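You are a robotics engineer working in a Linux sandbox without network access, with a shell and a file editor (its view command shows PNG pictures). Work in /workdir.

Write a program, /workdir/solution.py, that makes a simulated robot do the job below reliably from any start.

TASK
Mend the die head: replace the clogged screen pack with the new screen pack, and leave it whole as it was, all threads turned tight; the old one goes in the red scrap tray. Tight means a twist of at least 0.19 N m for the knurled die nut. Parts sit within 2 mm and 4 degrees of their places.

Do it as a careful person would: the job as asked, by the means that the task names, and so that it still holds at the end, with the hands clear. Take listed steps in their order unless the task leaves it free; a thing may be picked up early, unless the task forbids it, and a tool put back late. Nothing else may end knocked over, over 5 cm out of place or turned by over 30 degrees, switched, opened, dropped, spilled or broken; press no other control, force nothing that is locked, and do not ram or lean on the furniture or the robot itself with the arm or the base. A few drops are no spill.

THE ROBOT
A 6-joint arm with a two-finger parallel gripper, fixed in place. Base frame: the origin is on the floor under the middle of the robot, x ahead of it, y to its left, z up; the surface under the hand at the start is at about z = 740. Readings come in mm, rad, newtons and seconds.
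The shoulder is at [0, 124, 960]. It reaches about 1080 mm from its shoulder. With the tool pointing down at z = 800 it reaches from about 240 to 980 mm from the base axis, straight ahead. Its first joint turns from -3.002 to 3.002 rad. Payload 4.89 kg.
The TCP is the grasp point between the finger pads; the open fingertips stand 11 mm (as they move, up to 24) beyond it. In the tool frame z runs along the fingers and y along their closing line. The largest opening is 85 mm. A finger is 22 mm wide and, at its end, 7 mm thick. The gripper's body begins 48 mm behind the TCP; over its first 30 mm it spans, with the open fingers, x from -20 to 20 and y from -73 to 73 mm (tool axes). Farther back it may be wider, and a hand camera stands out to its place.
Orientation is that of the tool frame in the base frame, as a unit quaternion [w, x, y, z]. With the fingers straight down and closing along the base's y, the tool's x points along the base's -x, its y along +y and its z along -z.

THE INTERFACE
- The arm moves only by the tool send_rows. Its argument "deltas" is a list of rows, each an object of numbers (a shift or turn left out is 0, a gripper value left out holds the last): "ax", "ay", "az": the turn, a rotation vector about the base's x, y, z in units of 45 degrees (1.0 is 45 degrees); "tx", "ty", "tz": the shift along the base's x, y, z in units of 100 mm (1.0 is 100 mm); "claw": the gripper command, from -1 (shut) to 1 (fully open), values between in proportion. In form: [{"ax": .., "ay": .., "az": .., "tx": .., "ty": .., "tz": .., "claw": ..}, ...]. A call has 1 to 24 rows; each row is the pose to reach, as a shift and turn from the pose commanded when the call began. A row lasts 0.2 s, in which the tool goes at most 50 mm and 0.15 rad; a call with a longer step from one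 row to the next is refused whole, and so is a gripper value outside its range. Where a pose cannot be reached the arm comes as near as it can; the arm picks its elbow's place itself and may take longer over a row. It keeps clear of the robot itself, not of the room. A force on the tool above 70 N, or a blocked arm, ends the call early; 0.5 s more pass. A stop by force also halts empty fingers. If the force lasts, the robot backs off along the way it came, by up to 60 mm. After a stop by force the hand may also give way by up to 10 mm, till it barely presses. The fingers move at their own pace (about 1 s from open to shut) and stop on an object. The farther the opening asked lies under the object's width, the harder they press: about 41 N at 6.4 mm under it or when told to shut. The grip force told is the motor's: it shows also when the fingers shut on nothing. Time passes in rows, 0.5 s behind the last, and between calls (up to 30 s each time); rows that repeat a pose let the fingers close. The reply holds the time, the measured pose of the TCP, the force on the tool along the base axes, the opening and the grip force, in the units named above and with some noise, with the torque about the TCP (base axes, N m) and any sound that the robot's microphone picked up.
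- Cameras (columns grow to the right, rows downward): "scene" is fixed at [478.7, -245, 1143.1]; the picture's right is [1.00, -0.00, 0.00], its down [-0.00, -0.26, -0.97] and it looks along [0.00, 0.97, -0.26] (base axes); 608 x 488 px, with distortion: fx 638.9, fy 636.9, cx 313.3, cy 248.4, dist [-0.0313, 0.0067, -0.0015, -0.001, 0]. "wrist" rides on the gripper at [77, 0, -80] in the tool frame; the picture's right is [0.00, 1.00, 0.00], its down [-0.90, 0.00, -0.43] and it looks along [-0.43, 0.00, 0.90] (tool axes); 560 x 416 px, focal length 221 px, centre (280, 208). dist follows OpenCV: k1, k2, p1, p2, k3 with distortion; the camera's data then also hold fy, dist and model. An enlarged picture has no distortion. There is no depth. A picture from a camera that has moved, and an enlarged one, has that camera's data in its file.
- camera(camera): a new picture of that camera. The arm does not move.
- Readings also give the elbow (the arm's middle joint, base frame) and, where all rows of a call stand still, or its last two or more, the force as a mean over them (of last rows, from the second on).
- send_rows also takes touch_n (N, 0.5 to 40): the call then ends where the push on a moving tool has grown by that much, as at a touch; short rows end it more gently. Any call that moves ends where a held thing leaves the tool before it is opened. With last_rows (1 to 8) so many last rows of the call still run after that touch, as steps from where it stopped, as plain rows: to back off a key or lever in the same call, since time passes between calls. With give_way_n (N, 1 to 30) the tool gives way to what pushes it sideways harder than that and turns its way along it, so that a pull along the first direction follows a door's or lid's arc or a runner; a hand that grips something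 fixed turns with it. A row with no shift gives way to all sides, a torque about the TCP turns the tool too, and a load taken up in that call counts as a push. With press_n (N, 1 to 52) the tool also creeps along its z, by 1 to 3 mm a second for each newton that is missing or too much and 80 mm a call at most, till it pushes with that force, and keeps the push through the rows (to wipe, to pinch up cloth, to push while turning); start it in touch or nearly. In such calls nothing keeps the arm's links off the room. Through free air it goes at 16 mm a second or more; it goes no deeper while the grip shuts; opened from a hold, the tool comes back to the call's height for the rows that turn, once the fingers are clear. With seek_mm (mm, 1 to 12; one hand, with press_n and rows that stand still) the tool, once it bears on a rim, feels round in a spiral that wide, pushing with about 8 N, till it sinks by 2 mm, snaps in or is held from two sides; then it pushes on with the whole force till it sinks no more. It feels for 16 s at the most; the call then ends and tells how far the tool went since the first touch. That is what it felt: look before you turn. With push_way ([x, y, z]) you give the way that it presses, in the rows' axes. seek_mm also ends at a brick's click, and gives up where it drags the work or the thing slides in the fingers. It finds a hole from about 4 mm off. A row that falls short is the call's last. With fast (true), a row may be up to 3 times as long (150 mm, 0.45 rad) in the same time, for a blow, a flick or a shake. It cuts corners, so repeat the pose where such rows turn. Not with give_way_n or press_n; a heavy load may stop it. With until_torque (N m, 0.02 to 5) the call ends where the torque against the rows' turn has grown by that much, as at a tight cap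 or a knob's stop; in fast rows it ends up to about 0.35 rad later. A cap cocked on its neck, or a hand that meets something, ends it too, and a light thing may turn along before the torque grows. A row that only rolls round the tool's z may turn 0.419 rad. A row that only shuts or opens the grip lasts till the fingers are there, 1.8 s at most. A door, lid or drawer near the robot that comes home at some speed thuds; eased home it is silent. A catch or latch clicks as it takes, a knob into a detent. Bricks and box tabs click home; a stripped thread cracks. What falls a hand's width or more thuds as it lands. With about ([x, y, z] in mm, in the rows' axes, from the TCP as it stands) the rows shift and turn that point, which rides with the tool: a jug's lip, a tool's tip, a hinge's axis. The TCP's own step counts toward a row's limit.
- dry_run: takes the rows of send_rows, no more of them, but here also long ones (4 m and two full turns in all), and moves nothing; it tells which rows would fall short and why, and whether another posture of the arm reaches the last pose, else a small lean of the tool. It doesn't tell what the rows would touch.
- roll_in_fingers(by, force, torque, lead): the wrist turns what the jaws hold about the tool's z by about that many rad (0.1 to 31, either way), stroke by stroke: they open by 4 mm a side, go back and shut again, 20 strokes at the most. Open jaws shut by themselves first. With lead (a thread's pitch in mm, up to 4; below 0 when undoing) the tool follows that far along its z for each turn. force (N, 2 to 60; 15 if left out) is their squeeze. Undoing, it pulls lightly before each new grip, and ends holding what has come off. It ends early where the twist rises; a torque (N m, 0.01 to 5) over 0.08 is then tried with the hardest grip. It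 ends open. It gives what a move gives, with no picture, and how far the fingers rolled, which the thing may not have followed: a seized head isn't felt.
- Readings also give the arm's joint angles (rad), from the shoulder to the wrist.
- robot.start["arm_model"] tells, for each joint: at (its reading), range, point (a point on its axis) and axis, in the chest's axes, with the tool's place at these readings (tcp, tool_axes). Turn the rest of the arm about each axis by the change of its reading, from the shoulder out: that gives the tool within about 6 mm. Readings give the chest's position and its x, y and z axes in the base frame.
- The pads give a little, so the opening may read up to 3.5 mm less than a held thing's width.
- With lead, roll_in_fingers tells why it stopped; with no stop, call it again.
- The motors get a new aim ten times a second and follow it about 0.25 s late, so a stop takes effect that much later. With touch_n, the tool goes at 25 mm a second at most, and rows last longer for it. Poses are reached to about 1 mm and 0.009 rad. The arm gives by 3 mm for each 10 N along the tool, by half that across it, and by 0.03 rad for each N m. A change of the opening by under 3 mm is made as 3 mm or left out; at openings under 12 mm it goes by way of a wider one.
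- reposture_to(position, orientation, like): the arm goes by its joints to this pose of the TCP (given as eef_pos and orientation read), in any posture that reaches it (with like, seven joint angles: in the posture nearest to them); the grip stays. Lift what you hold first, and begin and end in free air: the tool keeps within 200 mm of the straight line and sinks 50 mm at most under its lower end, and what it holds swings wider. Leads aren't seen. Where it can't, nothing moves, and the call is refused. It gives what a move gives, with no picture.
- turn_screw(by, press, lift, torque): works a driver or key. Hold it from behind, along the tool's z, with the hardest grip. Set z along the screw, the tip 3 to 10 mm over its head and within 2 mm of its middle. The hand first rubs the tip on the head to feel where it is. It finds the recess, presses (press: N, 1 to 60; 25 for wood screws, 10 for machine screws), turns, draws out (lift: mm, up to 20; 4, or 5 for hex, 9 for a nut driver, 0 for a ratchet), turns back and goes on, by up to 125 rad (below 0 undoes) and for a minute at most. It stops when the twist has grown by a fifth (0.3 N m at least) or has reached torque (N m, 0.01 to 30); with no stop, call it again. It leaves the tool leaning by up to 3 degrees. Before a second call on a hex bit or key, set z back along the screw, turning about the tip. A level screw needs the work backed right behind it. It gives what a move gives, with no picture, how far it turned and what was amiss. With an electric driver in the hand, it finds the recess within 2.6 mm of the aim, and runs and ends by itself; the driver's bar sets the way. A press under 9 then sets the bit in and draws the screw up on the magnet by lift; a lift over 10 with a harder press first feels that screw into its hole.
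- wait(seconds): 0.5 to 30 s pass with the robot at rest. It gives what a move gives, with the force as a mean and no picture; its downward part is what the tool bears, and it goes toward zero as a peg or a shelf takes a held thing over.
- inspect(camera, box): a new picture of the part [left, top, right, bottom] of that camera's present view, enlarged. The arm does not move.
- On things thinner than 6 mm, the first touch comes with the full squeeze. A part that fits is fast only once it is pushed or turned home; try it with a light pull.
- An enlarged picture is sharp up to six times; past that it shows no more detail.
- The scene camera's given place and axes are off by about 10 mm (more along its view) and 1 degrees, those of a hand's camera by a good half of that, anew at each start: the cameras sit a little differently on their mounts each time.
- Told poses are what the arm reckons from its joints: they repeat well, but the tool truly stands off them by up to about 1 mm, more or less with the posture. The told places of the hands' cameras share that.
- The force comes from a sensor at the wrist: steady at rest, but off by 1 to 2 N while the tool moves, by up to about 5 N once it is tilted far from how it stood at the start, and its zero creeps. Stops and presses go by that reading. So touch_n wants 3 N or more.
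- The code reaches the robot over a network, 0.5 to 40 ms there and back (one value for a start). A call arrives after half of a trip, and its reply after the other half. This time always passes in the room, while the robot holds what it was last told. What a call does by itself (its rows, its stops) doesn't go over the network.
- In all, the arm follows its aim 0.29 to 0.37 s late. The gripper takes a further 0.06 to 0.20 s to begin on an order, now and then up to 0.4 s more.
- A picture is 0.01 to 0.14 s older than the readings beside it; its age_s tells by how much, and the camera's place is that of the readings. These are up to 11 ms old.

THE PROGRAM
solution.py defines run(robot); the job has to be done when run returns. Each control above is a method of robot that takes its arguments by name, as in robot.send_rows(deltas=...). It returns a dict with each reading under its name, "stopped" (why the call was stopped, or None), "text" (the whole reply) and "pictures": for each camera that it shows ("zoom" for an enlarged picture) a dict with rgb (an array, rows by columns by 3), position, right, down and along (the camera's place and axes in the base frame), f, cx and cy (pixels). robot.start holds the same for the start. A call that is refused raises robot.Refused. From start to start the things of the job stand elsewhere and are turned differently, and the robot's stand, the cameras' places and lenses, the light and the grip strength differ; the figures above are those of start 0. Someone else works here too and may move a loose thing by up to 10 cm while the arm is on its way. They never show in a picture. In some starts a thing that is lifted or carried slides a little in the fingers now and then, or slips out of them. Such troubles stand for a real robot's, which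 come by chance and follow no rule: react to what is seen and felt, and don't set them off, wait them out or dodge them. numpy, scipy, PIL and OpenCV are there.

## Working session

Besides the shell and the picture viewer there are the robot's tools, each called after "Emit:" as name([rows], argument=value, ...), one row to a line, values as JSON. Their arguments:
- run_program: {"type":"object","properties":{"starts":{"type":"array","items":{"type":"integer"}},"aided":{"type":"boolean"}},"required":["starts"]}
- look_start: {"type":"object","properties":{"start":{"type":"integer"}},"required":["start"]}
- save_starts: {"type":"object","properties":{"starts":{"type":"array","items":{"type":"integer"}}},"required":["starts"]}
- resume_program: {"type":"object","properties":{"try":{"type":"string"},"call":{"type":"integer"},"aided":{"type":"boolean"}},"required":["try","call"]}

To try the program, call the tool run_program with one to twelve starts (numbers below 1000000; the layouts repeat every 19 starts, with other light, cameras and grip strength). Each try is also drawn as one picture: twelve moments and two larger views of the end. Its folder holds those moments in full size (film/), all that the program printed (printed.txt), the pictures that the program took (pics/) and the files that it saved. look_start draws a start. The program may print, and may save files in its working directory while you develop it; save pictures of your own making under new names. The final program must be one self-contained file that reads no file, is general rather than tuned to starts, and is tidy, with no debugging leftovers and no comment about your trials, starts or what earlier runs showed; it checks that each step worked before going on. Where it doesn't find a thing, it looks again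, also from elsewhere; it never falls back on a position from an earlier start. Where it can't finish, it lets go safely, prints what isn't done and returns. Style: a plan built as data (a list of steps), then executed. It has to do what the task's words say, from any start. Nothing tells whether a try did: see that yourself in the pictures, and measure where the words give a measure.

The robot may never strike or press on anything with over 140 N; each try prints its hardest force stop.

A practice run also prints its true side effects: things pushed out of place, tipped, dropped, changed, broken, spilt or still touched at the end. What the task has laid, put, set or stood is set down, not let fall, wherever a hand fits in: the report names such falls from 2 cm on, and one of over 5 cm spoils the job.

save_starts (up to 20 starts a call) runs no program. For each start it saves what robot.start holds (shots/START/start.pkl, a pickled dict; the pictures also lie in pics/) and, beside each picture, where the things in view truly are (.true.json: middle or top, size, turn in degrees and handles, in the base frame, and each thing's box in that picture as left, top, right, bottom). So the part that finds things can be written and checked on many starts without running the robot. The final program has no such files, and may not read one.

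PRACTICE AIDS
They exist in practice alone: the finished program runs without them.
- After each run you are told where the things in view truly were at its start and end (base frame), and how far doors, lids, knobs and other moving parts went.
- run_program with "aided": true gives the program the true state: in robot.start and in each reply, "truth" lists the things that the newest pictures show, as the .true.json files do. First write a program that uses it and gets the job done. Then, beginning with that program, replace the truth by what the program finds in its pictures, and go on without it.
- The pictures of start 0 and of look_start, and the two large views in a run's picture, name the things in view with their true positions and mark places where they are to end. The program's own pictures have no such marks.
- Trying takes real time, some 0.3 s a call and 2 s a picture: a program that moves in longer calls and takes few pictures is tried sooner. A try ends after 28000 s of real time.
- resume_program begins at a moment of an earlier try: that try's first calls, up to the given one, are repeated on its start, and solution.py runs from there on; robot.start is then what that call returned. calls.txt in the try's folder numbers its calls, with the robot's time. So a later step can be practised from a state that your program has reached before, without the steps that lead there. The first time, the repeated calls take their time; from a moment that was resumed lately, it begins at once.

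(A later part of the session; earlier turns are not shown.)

View /workdir/m.png

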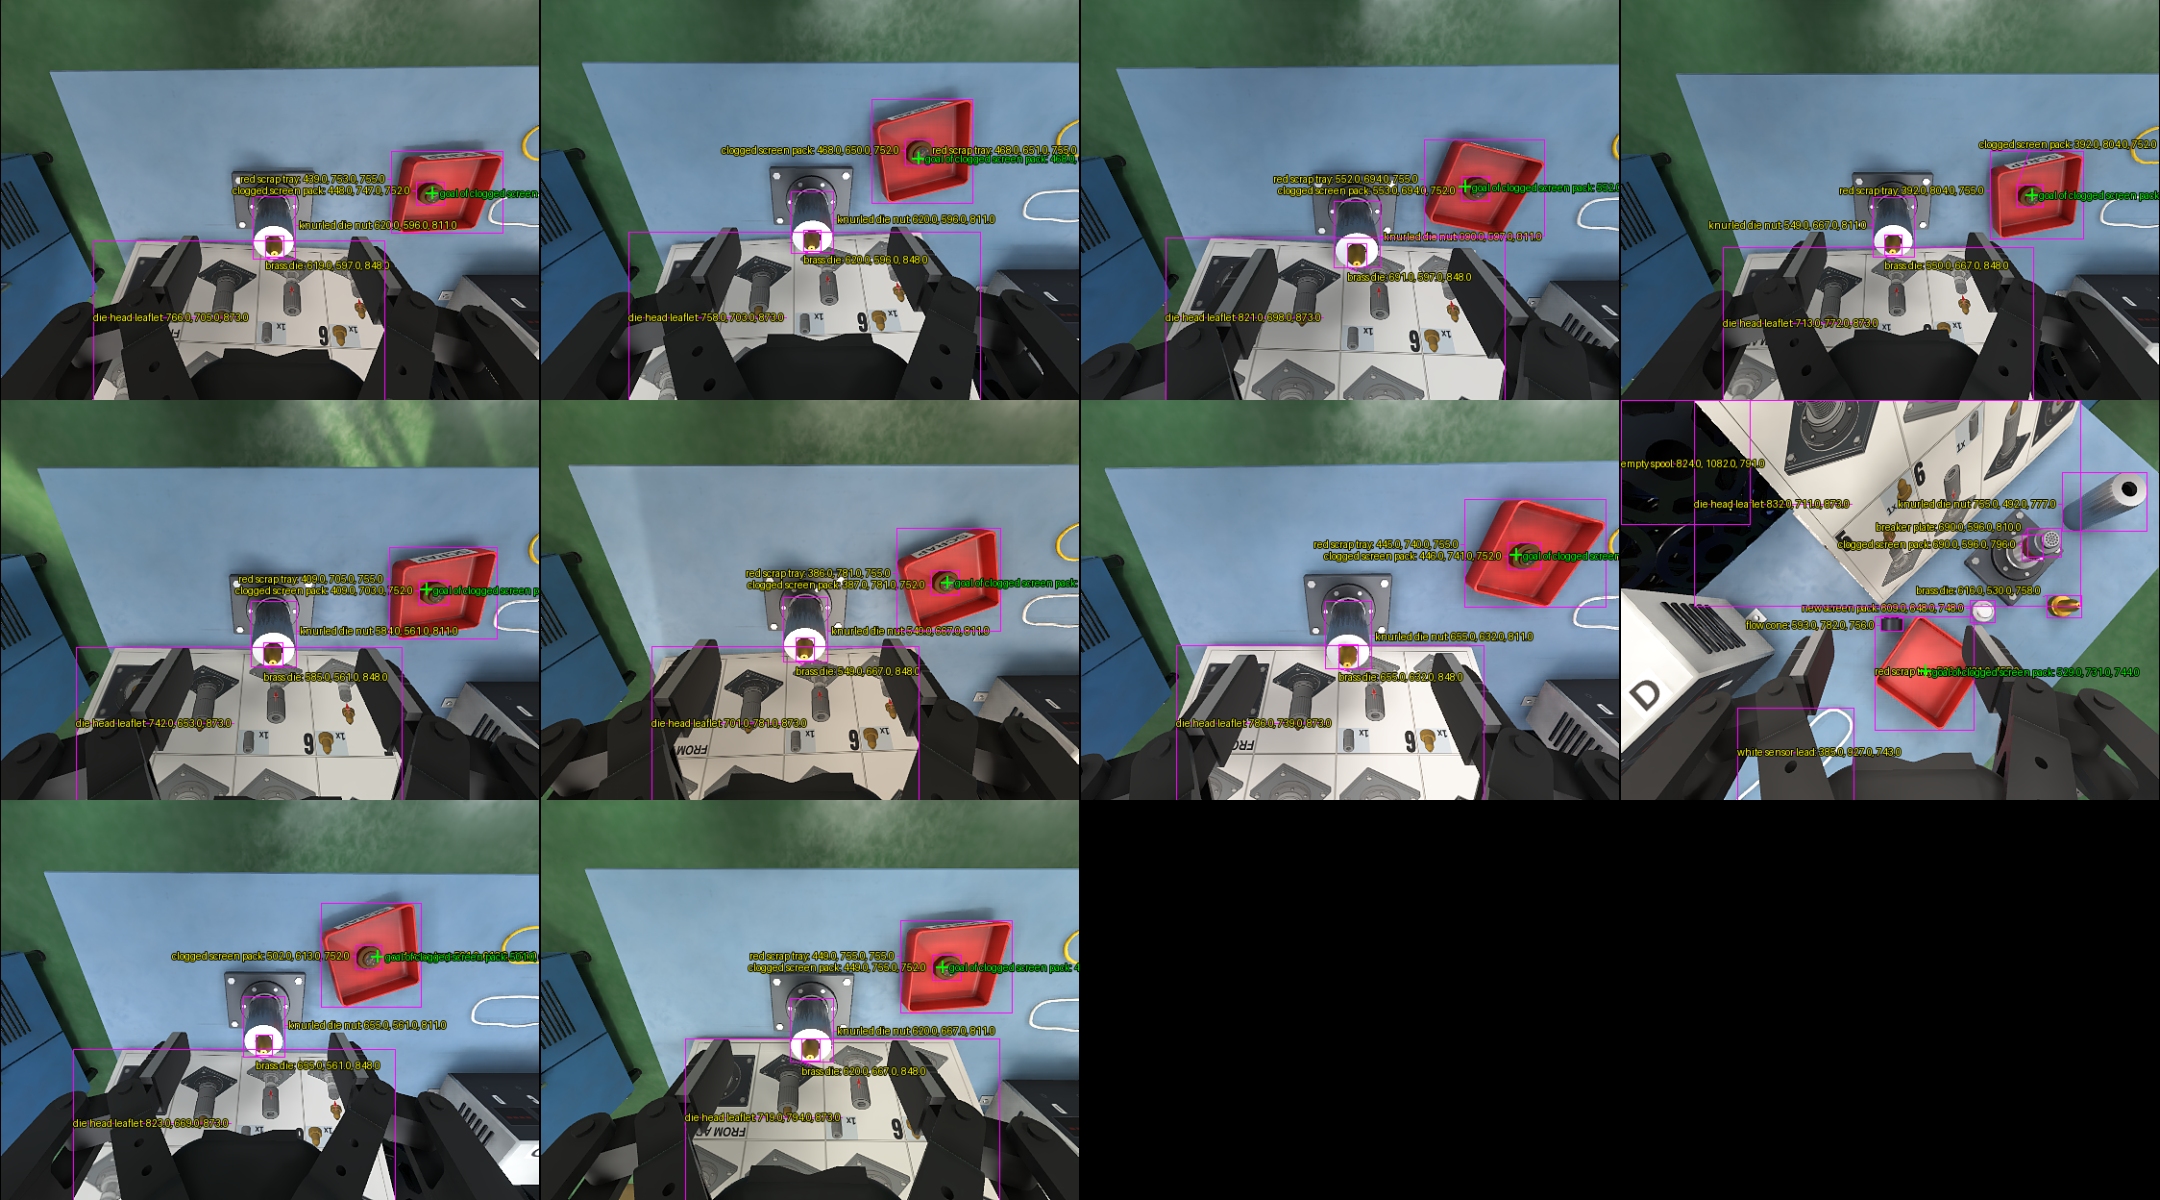

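View /workdir/runs/031_start5028/film.png

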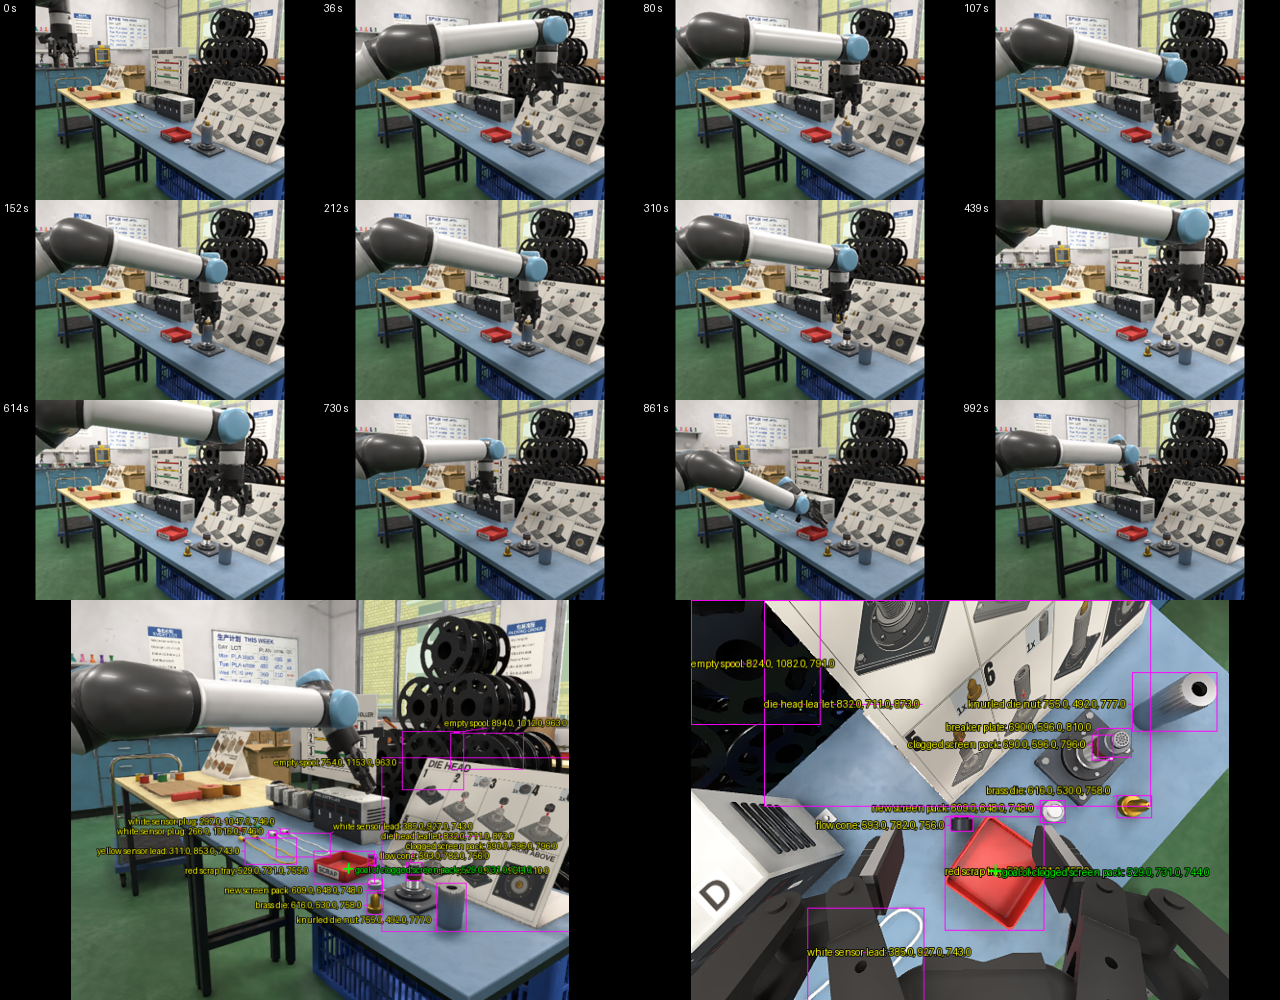

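View /workdir/runs/031_start5021/film.png

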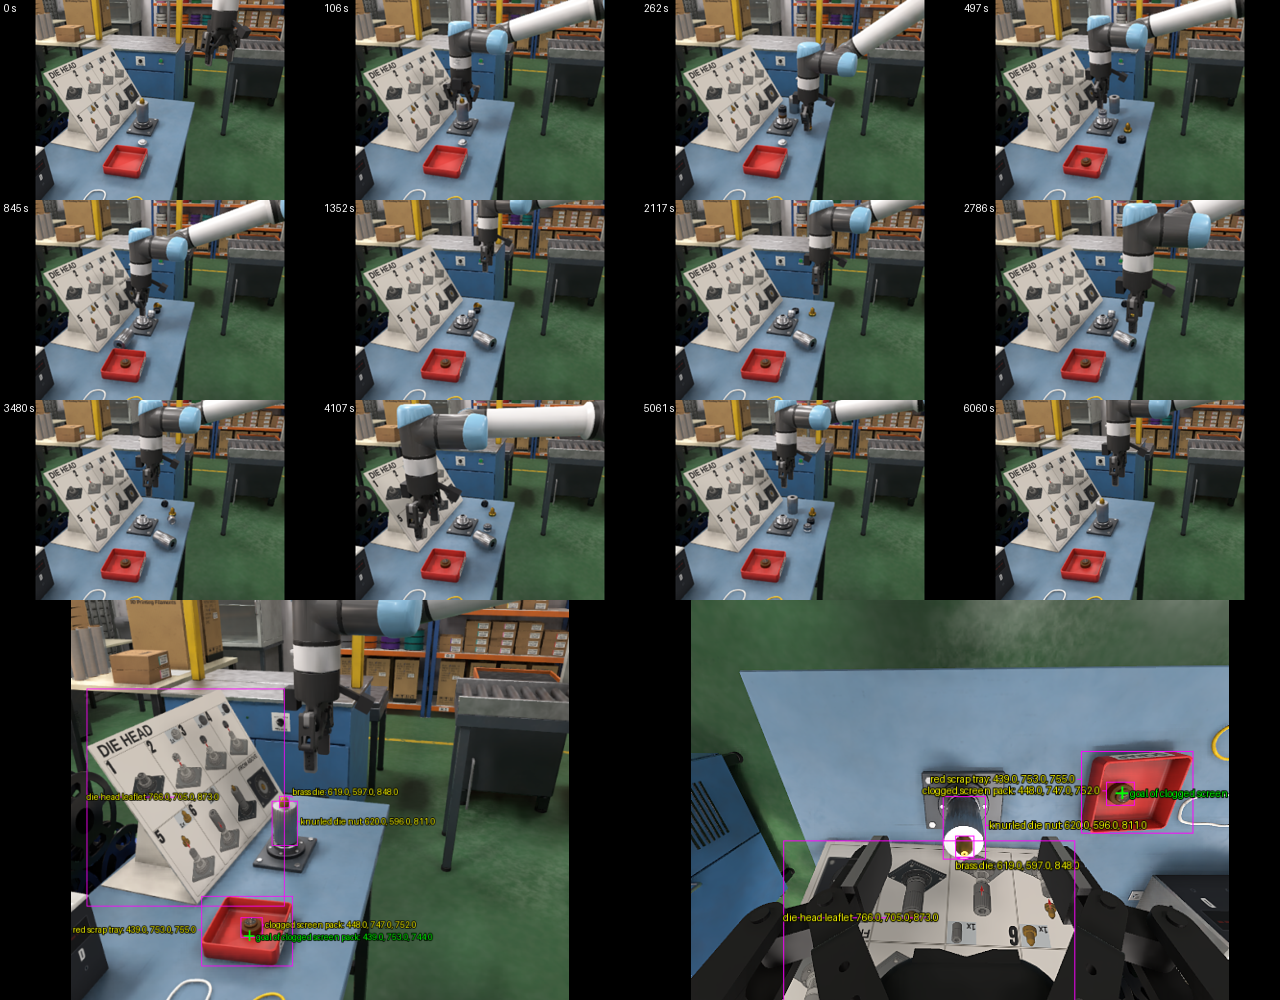

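```bash
cd /workdir; cat src/f_job.py
```

```text
# -------------------------------------------------------------------- the job

SEARCH_Z, SURVEY_Z = TABLE_Z + 310, TABLE_Z + 210
CALIBRATION_VIEWS = [(0, 230, 25), (75, 220, 25), (-75, 220, 25), (0, 170, 0),      # turn, height, step ahead
                     (40, 190, 10), (-40, 190, 10), (90, 240, 0), (-90, 240, 0)]
SEARCH_STATIONS = [(-65, 0, 0), (-65, 150, 0), (10, 90, -90), (10, -90, 90), (-65, -150, 0)]   # ahead, left, turn
CLOSE_STATIONS = [(10, 0, 0), (-35, -75, 0), (-35, 75, 0)]
SURE_SCORE, LEAST_SCORE = 0.43, 0.29
PITCH, NUT_TURNS = 2.0, 4
NUT_TIGHT_TOP = NUT.top_z - PITCH * NUT_TURNS
NUT_FEELER = 28             # opening at which the fingertips pass the die and meet the nut
FIRM_TWIST, ENOUGH_TWIST = 0.42, 0.3
HEIGHT_SLACK = 1.2
SAFE_GAP = 7.0
CARRY_STEP = 12
HEADROOM = 38               # of the empty hand's TCP over the tallest thing


class Job:
    """The skills that the plan is made of, and how far the work has come."""

    def __init__(self, robot):
        self.arm = Arm(robot)
        self.bench = None
        self.hold = None
        self.level = None           # by how much the arm reads heights too high
        self.grasps = []            # those tried since a part was last lifted
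        self.seated = set()
        self.unscrewed = self.tight = self.checked = False

    # ---- getting about

    def on_axis(self, z, turn=0.0):
        return Hand(at_height(self.bench.head, z), self.bench.angle + turn)

    def clear(self):
        """Lift the empty hand over everything on the table; the height that this takes."""
        z = self.bench.skyline() + HEADROOM
        self.arm.rise(z)
        return z

    def hover(self, goal):
        """Take the empty hand to the goal, or over it."""
        self.arm.move(goal.at(max(self.clear(), goal.position[2])), step=40)

    def route(self, start, goal):
        """Poses to pass with a load: the head is left and entered by its gate, and passed in front."""
        bench = self.bench
        on_head = [bench.off_axis(hand.position) < Bench.NECK_RADIUS for hand in (start, goal)]
        if on_head[0] == on_head[1]:
            return [goal]
        first, last = np.where(on_head, bench.gate, [bench.bearing(hand.position) for hand in (start, goal)])
        yaws = bench.angle - np.linspace(first, last, int(abs(last - first) / 0.8 + 1.6))
        return [Hand(bench.head - (self.hold.part.radius + 38) * heading(yaw), yaw) for yaw in yaws] + [goal]

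    def carry(self, goal):
        """Bring the held part over a pose in level legs, as low as the things under each leg allow."""
        arm = self.arm
        least_z = arm.position[2]
        for end in self.route(arm.hand, goal):
            way = arm.hand.at(0).way_to(end.at(0), 25)
            z = max(least_z, self.bench.lift(np.vstack([self.hold.points(hand) for hand in way])))
            if abs(z - arm.position[2]) > 2:
                arm.move(arm.hand.at(z), step=CARRY_STEP)
            arm.move(end.at(z), step=CARRY_STEP)
            self.check_hold()
            least_z = 0

    def descend(self, goal):
        """Bring the empty hand down on a pose from above, ready to stop at a touch."""
        self.hover(goal)
        self.arm.move(goal, step=8, touch_n=7)
        self.arm.move(goal, within=0.35)

    def check_hold(self):
        if self.hold and self.arm.width < self.hold.part.grip_width + 3:
            raise Mishap(f"the {self.hold.part.name} is not in the fingers")

    # ---- looking and feeling

    def view_from(self, station, near, z, half=None):
        """A view from a station by a point."""
        ahead, left, turn = station
        hand = Hand(at_height(near + self.bench.axes @ [ahead, left, 0], z), self.bench.angle + np.radians(turn))
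        self.hover(self.arm.within_reach(hand))
        return self.arm.look(near, half)

    def sweep_for_head(self):
        """Look down on the table, first where the scene camera shows the tray, till the head is in view."""
        arm = self.arm
        tray = find_tray([View(arm.robot.camera(camera="scene")["pictures"]["scene"])], arm.position, 800)
        towards = tray.centre if tray else arm.position
        arm.front = np.arctan2(towards[1], towards[0])
        arm.rise(SURVEY_Z)
        for bearing in arm.front + np.array([0, -0.2, 0.2, -0.5, 0.5, 0.9, -0.9]):
            arm.move(Hand(at_height(730 * heading(bearing), SEARCH_Z), bearing))
            view = arm.look()
            tray = find_tray([view], arm.position, 450)
            head = tray and find_head(view, tray.centre, colour_round(view, tray))
            if head:
                return *head, tray, colour_round(view, tray)
        raise Mishap("the die head and the tray are not in view")

    def locate_head(self):
        """Find the head, and fit its place and the hand camera's mount to views from all round it."""
        arm = self.arm
        head, angle, tray, colour = self.sweep_for_head()
        arm.front = angle
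        pictures = []
        for turn, height, ahead in CALIBRATION_VIEWS:
            yaw = angle + np.radians(turn)
            arm.move(arm.within_reach(Hand(at_height(head + ahead * heading(yaw), TABLE_Z + height), yaw)))
            pictures.append(arm.look(at_height(head, TABLE_Z + 50), 68).picture)
            if len(pictures) >= 4:
                mount, axis, true_angle, sound = calibrate(pictures, head, angle)
                if sound:
                    arm.mount = mount
                    arm.move(Hand(at_height(axis + SEARCH_STATIONS[0][0] * heading(angle), SURVEY_Z), angle))
                    self.bench = Bench(axis, true_angle, tray, colour, arm.look())
                    return
        raise Mishap("the views of the die head do not agree")

    def survey(self):
        """Look over the table; find again whatever is not where it was."""
        bench = self.bench
        self.clear()
        self.arm.grip(85)
        views = [self.view_from(SEARCH_STATIONS[0], bench.head, SURVEY_Z)]
        bench.update(views)
        astray = [part for part in bench.loose if not bench.confirm(part, views[0])]
        if astray or not bench.tray_in_place():
            bench.loose.update(dict.fromkeys(astray))
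            views += [self.view_from(station, bench.head, SURVEY_Z) for station in SEARCH_STATIONS[1:]]
            bench.update(views)
            for part in astray:
                bench.loose[part] = self.seek(part, views)

    def seek(self, part, views):
        """Look closely at the likeliest places of a part; its pose, or None."""
        places, poses = [], []
        while len(places) < 4 and (rough := self.bench.search(part, views, places)):
            z = max(rough.centre[2] + 85, TABLE_Z + 165)
            close = [self.view_from(station, rough.centre, z, part.height + 25) for station in CLOSE_STATIONS]
            places.append(rough.centre)
            poses.append(self.bench.examine(part, close, rough))
            if poses[-1].score > SURE_SCORE:
                break
        return max((pose for pose in poses if pose.score > LEAST_SCORE), key=lambda pose: pose.score, default=None)

    def feel(self, below, opening=0):
        """Height of the first thing under `below` that the fingertips meet on the head."""
        tip = fingertip(opening)
        self.hover(self.on_axis(below + tip))
        self.arm.grip(opening)
        self.descend(self.on_axis(below + tip))
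        if self.arm.probe(self.on_axis(Bench.SPIGOT_Z + tip - 10), 1.2, touch_n=4):
            raise Mishap("the fingers met nothing on the head")
        height = self.arm.position[2] - tip - (self.level or 0)
        self.arm.move(self.arm.hand.at(self.arm.position[2] + 8))
        return height

    # ---- taking and setting down

    def best_grasp(self, part):
        """The grasp in reach that keeps clear of other things and can best stand the part up."""
        bench, pose = self.bench, self.bench.loose[part]
        if pose is None:
            raise Mishap(f"the {part.name} is not to be seen")
        if np.sin(pose.tilt) < 0.2:
            turns = np.radians(np.arange(-135, 136, 15))
        else:
            turns = (np.arctan2(pose.axis[1], pose.axis[0]) - bench.angle) % np.pi - np.array([0, np.pi])
        options = []
        for turn, tilt, above_floor in product(turns, np.linspace(-MAX_TILT, MAX_TILT, 7), (2, 7)):
            hand, hold = grasp(part, pose, bench.angle + turn, tilt, above_floor)
            swept = np.vstack([hand.points(width) for width in (part.open_width, 2 * part.radius)])
            crowding = max(0, SAFE_GAP - bench.clearance(swept, part))
            to_do = 0 if part is OLD_PACK else hold.righting()[1]
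            awkward = 0.4 * abs(tilt) + 0.1 * abs(turn + bench.bearing(pose.centre)) + 0.5 * above_floor
            hidden = bench.clearance(hand.sight(), part) < 0
            tried = sum(hand.is_near(other) for other in self.grasps)
            options.append((to_do + crowding + awkward + hidden + 1.5 * tried, hand, hold))
        for _, hand, hold in sorted(options, key=lambda option: option[0]):
            if self.can_approach(hand):
                self.grasps.append(hand)
                return hand, hold
        raise Mishap(f"the {part.name} is out of reach")

    def take(self, part):
        """Grip a part, on the head or loose, and lift it a little."""
        arm, bench = self.arm, self.bench
        self.survey()
        if part in bench.stack:
            hand, hold = grasp(part, standing(part, bench.head, part.seat_z), bench.angle - bench.gate)
        else:
            hand, hold = self.best_grasp(part)
        arm.grip(part.open_width)
        self.descend(hand)
        if part in bench.loose and abs(hand.tilt) < 0.1:
            pose = bench.loose[part]
            seen = fit_pose(part, [arm.look(pose.centre, part.height + 12)], bench.colour, pose, (4, 4, 0))
            if seen.support < 0.19:
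                bench.loose[part] = None
                raise Mishap(f"the {part.name} is no longer where it was seen")
            hand.position += seen.centre - pose.centre
            arm.move(hand, within=0.35)
        arm.grip(part.grip_width)
        self.unlist(part)
        if arm.width > 2 * part.radius + 2.5:
            raise Mishap(f"the {part.name} is askew between the fingers")
        del bench.loose[part]
        self.hold = hold
        self.check_hold()
        arm.move(hand.at(hand.position[2] + 8), step=2)
        self.grasps.clear()

    def unlist(self, part):
        """Count a part as astray; what is then on top of the stack wants checking again."""
        if part in self.bench.stack:
            self.bench.stack.remove(part)
            self.seated &= set(self.bench.stack[:-1])
        self.bench.loose[part] = None

    def lower(self, hand, feel_from=10):
        """Bring the held part down till it touches; tell whether that was about at this pose of the hand."""
        arm, z = self.arm, hand.position[2]
        self.carry(hand)
        if arm.probe(hand.at(z + feel_from), 8, touch_n=7):
            arm.move(hand.at(z + feel_from), within=0.35)
            arm.probe(hand.at(z - 7), 1.2, touch_n=8 if self.hold.part is NUT else 4)
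        self.check_hold()
        return arm.position[2] < z + 9

    def release(self):
        self.arm.grip(self.hold.part.open_width - 3)
        self.hold = None

    def set_down(self, hand, feel_from=10):
        if not self.lower(hand, feel_from):
            raise Mishap(f"the {self.hold.part.name} met something on its way down")
        self.release()

    def can_approach(self, hand):
        """Whether the arm reaches a pose, and the place over it from which it comes down."""
        return self.arm.reaches(hand) and self.arm.reaches(hand.at(self.bench.skyline() + HEADROOM))

    def parking(self, tilts):
        """A free spot and a yaw at which the hand has room in all these tilts."""
        bench, hold = self.bench, self.hold
        spots = bench.spots(75 if hold.part is NUT else 50, self.arm.position)[:300]
        for wanted, spot in product((SAFE_GAP + 5, 2), spots):
            for turn in sorted(np.radians(np.arange(-90, 91, 30)), key=lambda turn: abs(turn + bench.bearing(spot))):
                hands = [hold.hand_for(spot, bench.angle + turn, tilt) for tilt in tilts]
                hands = hands[:1] + [hand.at(TABLE_Z + 27) for hand in hands[1:]]
                if all(bench.clearance(hand.points(hold.part.open_width), None) > wanted for hand in hands) \
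                        and all(map(self.can_approach, hands)):
                    return spot, hands[0]
        raise Mishap("there is no free room on the table")

    def park(self):
        """Set the held part down on the table, as nearly upright as the hand can turn it."""
        hold = self.hold
        tilt, to_do = hold.righting()
        spot, hand = self.parking([tilt] if to_do < 1.4 else [tilt, -MAX_TILT, MAX_TILT])
        squarely = self.lower(hand) and abs(tilt) < 0.01 and to_do < 0.01
        self.release()
        self.bench.loose[hold.part] = standing(hold.part, spot, TABLE_Z) if squarely else None
        self.clear()

    # ---- the nut

    def turn_nut(self, way, strokes, **options):
        """Turn the nut in half turns (way 1 undoes); tell whether all of them ran."""
        arm, start = self.arm, self.on_axis(NUT.top_z - 18, -way * np.pi / 2)
        arm.grip(NUT.open_width)
        self.descend(start)
        for _ in range(strokes):
            arm.grip(NUT.grip_width)
            if arm.width < NUT.grip_width + 3:
                raise Mishap("the nut is not between the fingers")
            ran = arm.roll(way * np.pi, way * PITCH / 2, 0.14 if options else 0.3, **options)
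            arm.grip(NUT.open_width - 3)
            if not ran:
                return False
            arm.roll(-way * np.pi, -way * PITCH / 2, 0.4)
            if np.linalg.norm(arm.position - start.position) > 0.8:
                arm.move(start, within=0.35)
        return True

    def snug_nut(self):
        """Turn the nut on in small steps till the twist is firm; the greatest twist felt."""
        arm = self.arm
        arm.grip(NUT.open_width)
        self.descend(self.on_axis(NUT.top_z - 18, 0.5))
        zero, most = arm.twist(), 0.0
        arm.grip(NUT.grip_width)
        for _ in range(40):
            arm.roll(-0.04 if most < 0.25 else -0.015, 0, 0.1)
            most = max(most, arm.twist() - zero)
            if most >= FIRM_TWIST:
                break
        arm.grip(NUT.open_width)
        return most

    def nut_top(self):
        return self.feel(NUT.top_z + 12, NUT_FEELER)

    # ---- the steps

    def unscrew(self):
        if self.level is None:
            self.level = self.feel(DIE.top_z + 6) - DIE.top_z
        self.turn_nut(1, 2 * NUT_TURNS + 1)
        if self.nut_top() < NUT.top_z - HEIGHT_SLACK:
            raise Mishap("the nut has not come up its thread")
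        self.unscrewed = True

    def take_off(self, part):
        self.take(part)
        self.park()

    def stand_up(self):
        """Move one fallen part nearer to standing on the table."""
        self.survey()
        for part in self.bench.fallen()[:1]:
            self.take_off(part)
            self.survey()

    def scrap(self):
        bench = self.bench
        self.take(OLD_PACK)
        hand = self.arm.hand
        self.set_down(self.hold.hand_for(bench.tray.centre, bench.tray.square_to(hand.yaw), hand.tilt))
        bench.loose[OLD_PACK] = standing(OLD_PACK, bench.tray.centre, Tray.FLOOR_Z)
        self.survey()

    def centre(self, part):
        """Nudge the top part onto the head's axis by closing the fingers on it from two sides."""
        self.arm.grip(part.open_width)
        for turn in (np.pi / 2, 0):
            hand, _ = grasp(part, standing(part, self.bench.head, part.seat_z), self.bench.angle + turn)
            self.descend(hand)
            self.arm.grip(part.grip_width)
            self.arm.grip(part.open_width)

    def sits(self, part):
        top = self.nut_top() if part is NUT else self.feel(part.top_z + 9)
        return abs(top - part.top_z) < HEIGHT_SLACK

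    def seat(self, part):
        bench = self.bench
        if part not in bench.stack:
            self.take(part)
            if abs(self.arm.hand.tilt) > 0.1 or self.hold.tilt(0) > 0.01:
                return self.park()
            hand = self.hold.hand_for(at_height(bench.head, part.seat_z), bench.angle - bench.gate, 0)
            self.set_down(hand, feel_from=66 if part is NUT else 10)
            bench.stack.append(part)
        if not self.sits(part):
            self.centre(part)
            if not self.sits(part):
                self.take_off(part)
                bench.loose = dict.fromkeys(bench.loose)
                raise Mishap(f"the {part.name} does not sit down in its place")
        self.seated.add(part)

    def tighten(self):
        self.turn_nut(-1, 2 * NUT_TURNS + 4, until_torque=0.15)
        if self.nut_top() > NUT_TIGHT_TOP + HEIGHT_SLACK:
            self.turn_nut(1, 2 * NUT_TURNS + 1)
            self.take_off(NUT)
            raise Mishap("the nut did not run down its thread")
        twist = self.snug_nut()
        if twist < ENOUGH_TWIST:
            raise Mishap(f"the nut took a twist of only {twist:.2f} N m")
        print(f"nut tightened to {twist:.2f} N m")
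        self.tight = True

    def return_tray(self):
        """Slide the tray back to where it stood, by its front wall."""
        arm, bench = self.arm, self.bench

        def at_wall(tray, yaw):
            yaw = tray.square_to(yaw)
            return Hand(at_height(tray.centre - Tray.WALL * heading(yaw + bench.gate), Tray.RIM_Z + 11), yaw)

        self.survey()
        if not bench.tray_seen:
            raise Mishap("the scrap tray is not to be seen")
        start = at_wall(bench.tray, bench.angle - bench.gate)
        arm.grip(24)
        self.descend(start)
        arm.grip(0)
        arm.move(at_wall(bench.tray_home, start.yaw), step=4, touch_n=12)
        arm.grip(24)
        self.survey()

    def finish(self):
        self.survey()
        self.checked = True

    # ---- after a mishap

    def take_stock(self, lost):
        """Feel how much of the stack still stands, and whether the lost part fell back onto it."""
        bench = self.bench
        top = self.feel(DIE.top_z + (55 if lost is NUT else 20))
        if lost is NUT:
            fell_back = abs(top - DIE.top_z) < HEIGHT_SLACK and self.nut_top() > NUT_TIGHT_TOP - HEIGHT_SLACK
            self.unscrewed = not fell_back
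        else:
            fell_back = lost.seat_z == bench.stack_top() - SPIGOT_HEIGHT and top > lost.top_z - HEIGHT_SLACK
        if fell_back:
            del bench.loose[lost]
            bench.stack.append(lost)
        for part in bench.stack[::-1]:
            if top < part.top_z - HEIGHT_SLACK:
                self.unlist(part)

    def regroup(self):
        """Get the hand empty and clear, and learn how things stand."""
        arm, bench = self.arm, self.bench
        arm.rest(2)
        if bench is None:
            return
        if self.hold is None:
            arm.grip(max(arm.width + 12, 40))
        elif arm.width < self.hold.part.grip_width + 3:
            lost, self.hold = self.hold.part, None
            self.unlist(lost)
            arm.grip(lost.open_width)
            arm.rise(SURVEY_Z)
            self.take_stock(lost)
        else:
            bench.free &= bench.grid.distance_from(arm.position) > 40
            arm.rise(arm.position[2] + 8)
            self.park()
        self.clear()

    def withdraw(self):
        """Set down what is held, wherever that is, and take the hand away."""
        arm = self.arm
        if self.hold:
            arm.probe(arm.hand.at(TABLE_Z + 20), 3, touch_n=6)
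        arm.grip(min(arm.width + 14, 85))
        arm.rise(SURVEY_Z)
```

```bash
cd /workdir; cat src/d_bench.py src/g_plan.py
```

```text
# ------------------------------------------------------------------ the bench

class Bench:
    """What is known of the table: the head, the tray, the parts and the free room."""

    PLATE_HALF = np.array([47.0, 59.0])
    PLATE_Z, FLANGE_Z, SPIGOT_Z = TABLE_Z + 8, TABLE_Z + 18, TABLE_Z + 53
    FLANGE_RADIUS, NECK_RADIUS = 35.0, 24.0
    LEAFLET_LEAN = 0.3

    def __init__(self, head, angle, tray, colour, view):
        self.head, self.angle, self.tray, self.colour = head, angle, tray, colour
        self.axes = level_axes(angle)                   # away from the robot, to the left, up
        self.stack = [OLD_PACK, BREAKER, CONE, DIE, NUT]
        self.loose = {NEW_PACK: None}                   # a part's pose, or None while it is astray
        self.grid = Grid(head, 390, 3)
        self.first_views = None
        self.update([view])
        self.tray_home = self.tray
        labels, _ = ndimage.label(self.free)
        bare = labels == np.argmax(np.bincount(labels[self.free]))
        depth, side, _ = np.moveaxis(self.local(self.grid.points), -1, 0)
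        self.back = np.median([depth[bare & (np.abs(side - offset) < 3)].max(initial=self.PLATE_HALF[0])
                               for offset in (-105, -90, -75, 75, 90, 105)])        # the leaflet's foot
        self.top = hull(bare) & (depth < self.back + 15)
        self.gate = np.copysign(np.pi / 2, side[self.top].mean())       # bearing of the table's long run

    def update(self, views):
        self.free = is_table(views[0].sample(self.grid.points), self.colour)
        tray = find_tray(views, self.head, 450)
        self.tray, self.tray_seen = tray or self.tray, tray is not None

    def local(self, points):
        return (points - self.head) @ self.axes

    def off_plate(self, points):
        return (np.abs(self.local(points)[..., :2]) - self.PLATE_HALF).max(-1)

    def off_axis(self, points):
        return np.linalg.norm(self.local(points)[..., :2], axis=-1)

    def bearing(self, point):
        """Angle round the head from its front towards the left, kept short of the leaflet."""
        depth, side, _ = self.local(point)
        return np.clip(np.arctan2(side, -depth), -1.75, 1.75)

    def floors(self, points):
        """The points, each lowered or raised to the surface that is there."""
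        z = np.select([self.off_axis(points) < self.FLANGE_RADIUS, self.off_plate(points) < 0,
                       self.tray.reach(points) < Tray.HALF], [self.FLANGE_Z, self.PLATE_Z, Tray.FLOOR_Z], TABLE_Z)
        return np.c_[points[:, :2], z]

    def rests_near(self, part, cells):
        """Points that could bear the part: those cells outside the neck, and the stack for the nut."""
        floors = self.floors(cells[self.off_axis(cells) > self.NECK_RADIUS + part.radius - 8])
        if part is NUT and np.any(self.off_axis(cells) < self.NECK_RADIUS):
            floors = np.vstack([floors, [at_height(self.head, z) for z in np.arange(NUT.seat_z, DIE_TIP_Z, 3)]])
        return floors

    def stack_top(self):
        return max([self.SPIGOT_Z] + [part.top_z for part in self.stack])

    def others(self, part):
        """Centre, radius and top of the other loose parts."""
        return [(pose.centre, np.hypot(other.radius, (other.height - other.body / 2) * (pose.tilt > 0.2)),
                 pose.centre[2] + other.depth(np.pi - pose.tilt))
                for other, pose in self.loose.items() if other is not part and pose]

    def skyline(self):
        """Height of the tallest thing on the table."""
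        return max([self.stack_top()] + [top for _, _, top in self.others(None)])

    def things(self, points, part):
        """For everything on the table but this part: its top, and each point's sideways gap to it."""
        things = [(TABLE_Z, np.full(len(points), -50)),
                  (self.PLATE_Z, self.off_plate(points)),
                  (self.FLANGE_Z, self.off_axis(points) - self.FLANGE_RADIUS),
                  (self.stack_top() + 4, self.off_axis(points) - self.NECK_RADIUS),
                  (Tray.RIM_Z + 2, np.abs(self.tray.reach(points) - Tray.WALL) - (Tray.HALF - Tray.WALL))]
        return things + [(top + 4, np.linalg.norm(points[:, :2] - centre[:2], axis=1) - radius)
                         for centre, radius, top in self.others(part)]

    def clearance(self, points, part):
        """Least sideways gap between the points and anything but this part."""
        depth, _, height = self.local(points).T
        leaflet = (np.inf, self.back + self.LEAFLET_LEAN * height - depth)
        return min(gaps[points[:, 2] < top].min(initial=50) for top, gaps in self.things(points, part) + [leaflet])

    def lift(self, points):
        """By how much the points must rise to pass over everything."""
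        over_things = max(top - points[gaps < 6, 2].min(initial=np.inf) for top, gaps in self.things(points, None))
        return max(over_things, self.FLANGE_Z - points[:, 2].min()) + 5

    def spots(self, room, near):
        """Places on the table with about this much room; first those close by and far from the edge."""
        vacant = self.free & self.top & (self.tray_home.reach(self.grid.points) > Tray.HALF)
        points, around = self.grid.points[::3, ::3], self.grid.room(vacant)[::3, ::3]
        from_edge = self.grid.room(self.top)[::3, ::3]
        cost = (self.off_axis(points) + self.grid.distance_from(near)[::3, ::3]) / 2
        cost += 8 * np.maximum(room - around, 0) + 2 * np.maximum(75 - from_edge, 0)
        usable = around > 30
        return points[usable][np.argsort(cost[usable])]

    def in_tray(self, part):
        pose = self.loose.get(part)
        return pose is not None and self.tray.reach(pose.centre) < Tray.HALF - 5 and pose.centre[2] < Tray.RIM_Z

    def tray_in_place(self):
        tray, home = self.tray, self.tray_home
        turn = tray.square_to(home.angle) - home.angle
        return self.tray_seen and gap(tray.centre, home.centre) < 42 and abs(turn) < 0.45

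    def stands(self, part):
        """Whether a loose part stands upright on the table itself."""
        pose = self.loose[part]
        return pose is not None and pose.tilt < 0.01 and abs(pose.centre[2] - part.body / 2 - TABLE_Z) < 0.1

    def fallen(self):
        """The parts for the head that are loose and do not stand on the table."""
        return [part for part in self.loose if part is not OLD_PACK and not self.stands(part)]

    def confirm(self, part, view):
        """Whether the view shows the part where it was left."""
        pose = self.loose[part]
        return pose is not None and fit_pose(part, [view], self.colour, pose, (2, 2, 0), blurs=(1.0, 0.7)).score > 0.3

    def chart(self, view):
        """The view on the grid, at a small part's height, with its exposure evened out."""
        rgb = view.sample(self.grid.points + UP * 14)
        return rgb * self.colour / np.median(rgb[self.free & (rgb[..., 0] > 0)], 0)

    def suspects(self, views):
        """A weight for each cell: most for a thing on the open table, less for a change since the first views."""
        self.first_views = self.first_views or views
        points = self.grid.points
        now, first = (np.array([self.chart(view) for view in group]) for group in (views, self.first_views))
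        foreign = np.sum(is_table(now, self.colour), 0) <= 1
        foreign &= (self.off_plate(points) > 0) & (self.tray.reach(points) > Tray.HALF + 8)
        foreign &= self.local(points)[..., 0] < self.back - 10
        low, high = ndimage.minimum_filter(first, (1, 3, 3, 1)), ndimage.maximum_filter(first, (1, 3, 3, 1))
        changes = np.abs(tint(now, np.clip(now, low, high))).max(-1)
        changed = sum(self.grid.ring_mean(change, 0, 9) > 0.13 for change in changes) >= 2
        return self.top * np.select([self.grid.room(foreign) > 6, changed | (self.off_axis(points) < 5)], [1.3, 1.0])

    def search(self, part, views, ruled_out):
        """The likeliest rough pose of a part that is astray, or None."""
        weights = self.suspects(views)
        for centre, radius in [(centre, 20) for centre in ruled_out] + [other[:2] for other in self.others(part)]:
            weights *= self.grid.distance_from(centre) > min(radius, 24) + 4
        floors = self.rests_near(part, self.grid.points[weights > 0])
        if len(floors) == 0:
            return None
        evidence = [Evidence(view, self.head, 1.5, self.colour) for view in views]
        best = best_rests(part, evidence, floors, weights[self.grid.index(floors)])[0]
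        return best if best.score > 0.1 else None

    def sunk(self, part, pose):
        """Whether the pose would put the part into the table, the plate or the flange."""
        points = part.rims(pose.centre, pose.axis)
        return any(np.any((points[:, 2] < top - 4) & (gaps < -4)) for top, gaps in self.things(points, part)[:3])

    def examine(self, part, views, rough):
        """The exact pose of a part from close views: at rest on the level, or else leaning on something."""
        evidence = [Evidence(view, rough.centre, 1.2, self.colour) for view in views]
        guesses = []
        for guess in best_rests(part, evidence, self.rests_near(part, Grid(rough.centre, 20, 2).points.reshape(-1, 3))):
            if np.sin(guess.tilt) < 0.1 or len(guesses) < 5 and all(guess.axis @ g.axis < 0.85 for g in guesses):
                guesses.append(guess)
        best = Pose(rough.centre, rough.axis)
        for shift, turn, margin in (((2, 2, 0), (0, 0, 0.2), 1), ((5, 5, 5), (0.45, 0.45, 0.45), 1.15)):
            fits = [fit_pose(part, views, self.colour, guess, shift, turn) for guess in guesses]
            better = [pose for pose in fits
                      if pose.score > margin * best.score and pose.weakest > 0.1 and not self.sunk(part, pose)]
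            best = max(better, key=lambda pose: pose.score, default=best)
        return best


# ------------------------------------------------------------------- the plan

@dataclass(frozen=True)
class Step:
    text: str
    action: Callable[[Job], None]
    done: Callable[[Job], bool]


def take_off_step(part):
    return Step(f"take off the {part.name}", lambda job: job.take_off(part),
                lambda job: part not in job.bench.stack or OLD_PACK not in job.bench.stack)


def seat_step(part):
    return Step(f"seat the {part.name}", lambda job: job.seat(part), lambda job: part in job.seated)


PLAN = [
    Step("find the die head", Job.locate_head, lambda job: job.bench is not None),
    Step("have the loose parts found and standing", Job.stand_up, lambda job: not job.bench.fallen()),
    Step("have the scrap tray in its place", Job.return_tray, lambda job: job.bench.tray_in_place()),
    Step("unscrew the die nut", Job.unscrew, lambda job: job.unscrewed or OLD_PACK not in job.bench.stack),
    *(take_off_step(part) for part in (NUT, DIE, CONE, BREAKER)),
    Step("put the clogged screen pack in the scrap tray", Job.scrap, lambda job: job.bench.in_tray(OLD_PACK)),
    *(seat_step(part) for part in (NEW_PACK, BREAKER, CONE, DIE, NUT)),
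    Step("tighten the die nut", Job.tighten, lambda job: job.tight),
    Step("look the work over with the hand clear", Job.finish, lambda job: job.checked),
]
MAX_ACTIONS, MISHAPS_PER_STEP = 70, 8


def open_steps(job):
    return [step for step in PLAN if job.bench is None or not step.done(job)]


def attempt(job, text, action):
    """Run an action; tell whether it went through."""
    try:
        action(job)
    except (Mishap, job.arm.robot.Refused) as trouble:
        print(f"{text}: {trouble}")
        return False
    return True


def run(robot):
    """Always work on the first step whose goal does not hold, so that undone work is done again."""
    job, mishaps = Job(robot), Counter()
    for _ in range(MAX_ACTIONS):
        step = next(iter(open_steps(job)), None)
        if step is None or mishaps[step] == MISHAPS_PER_STEP:
            break
        if not attempt(job, step.text, step.action):
            mishaps[step] += 1
            if not any(attempt(job, "regroup", Job.regroup) for _ in range(4)):
                break
    if steps := open_steps(job):
        attempt(job, "withdraw", Job.withdraw)
        print("NOT DONE:", "; ".join(step.text for step in steps))
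    else:
        print("done: the die head is whole, with the new screen pack in it")
```

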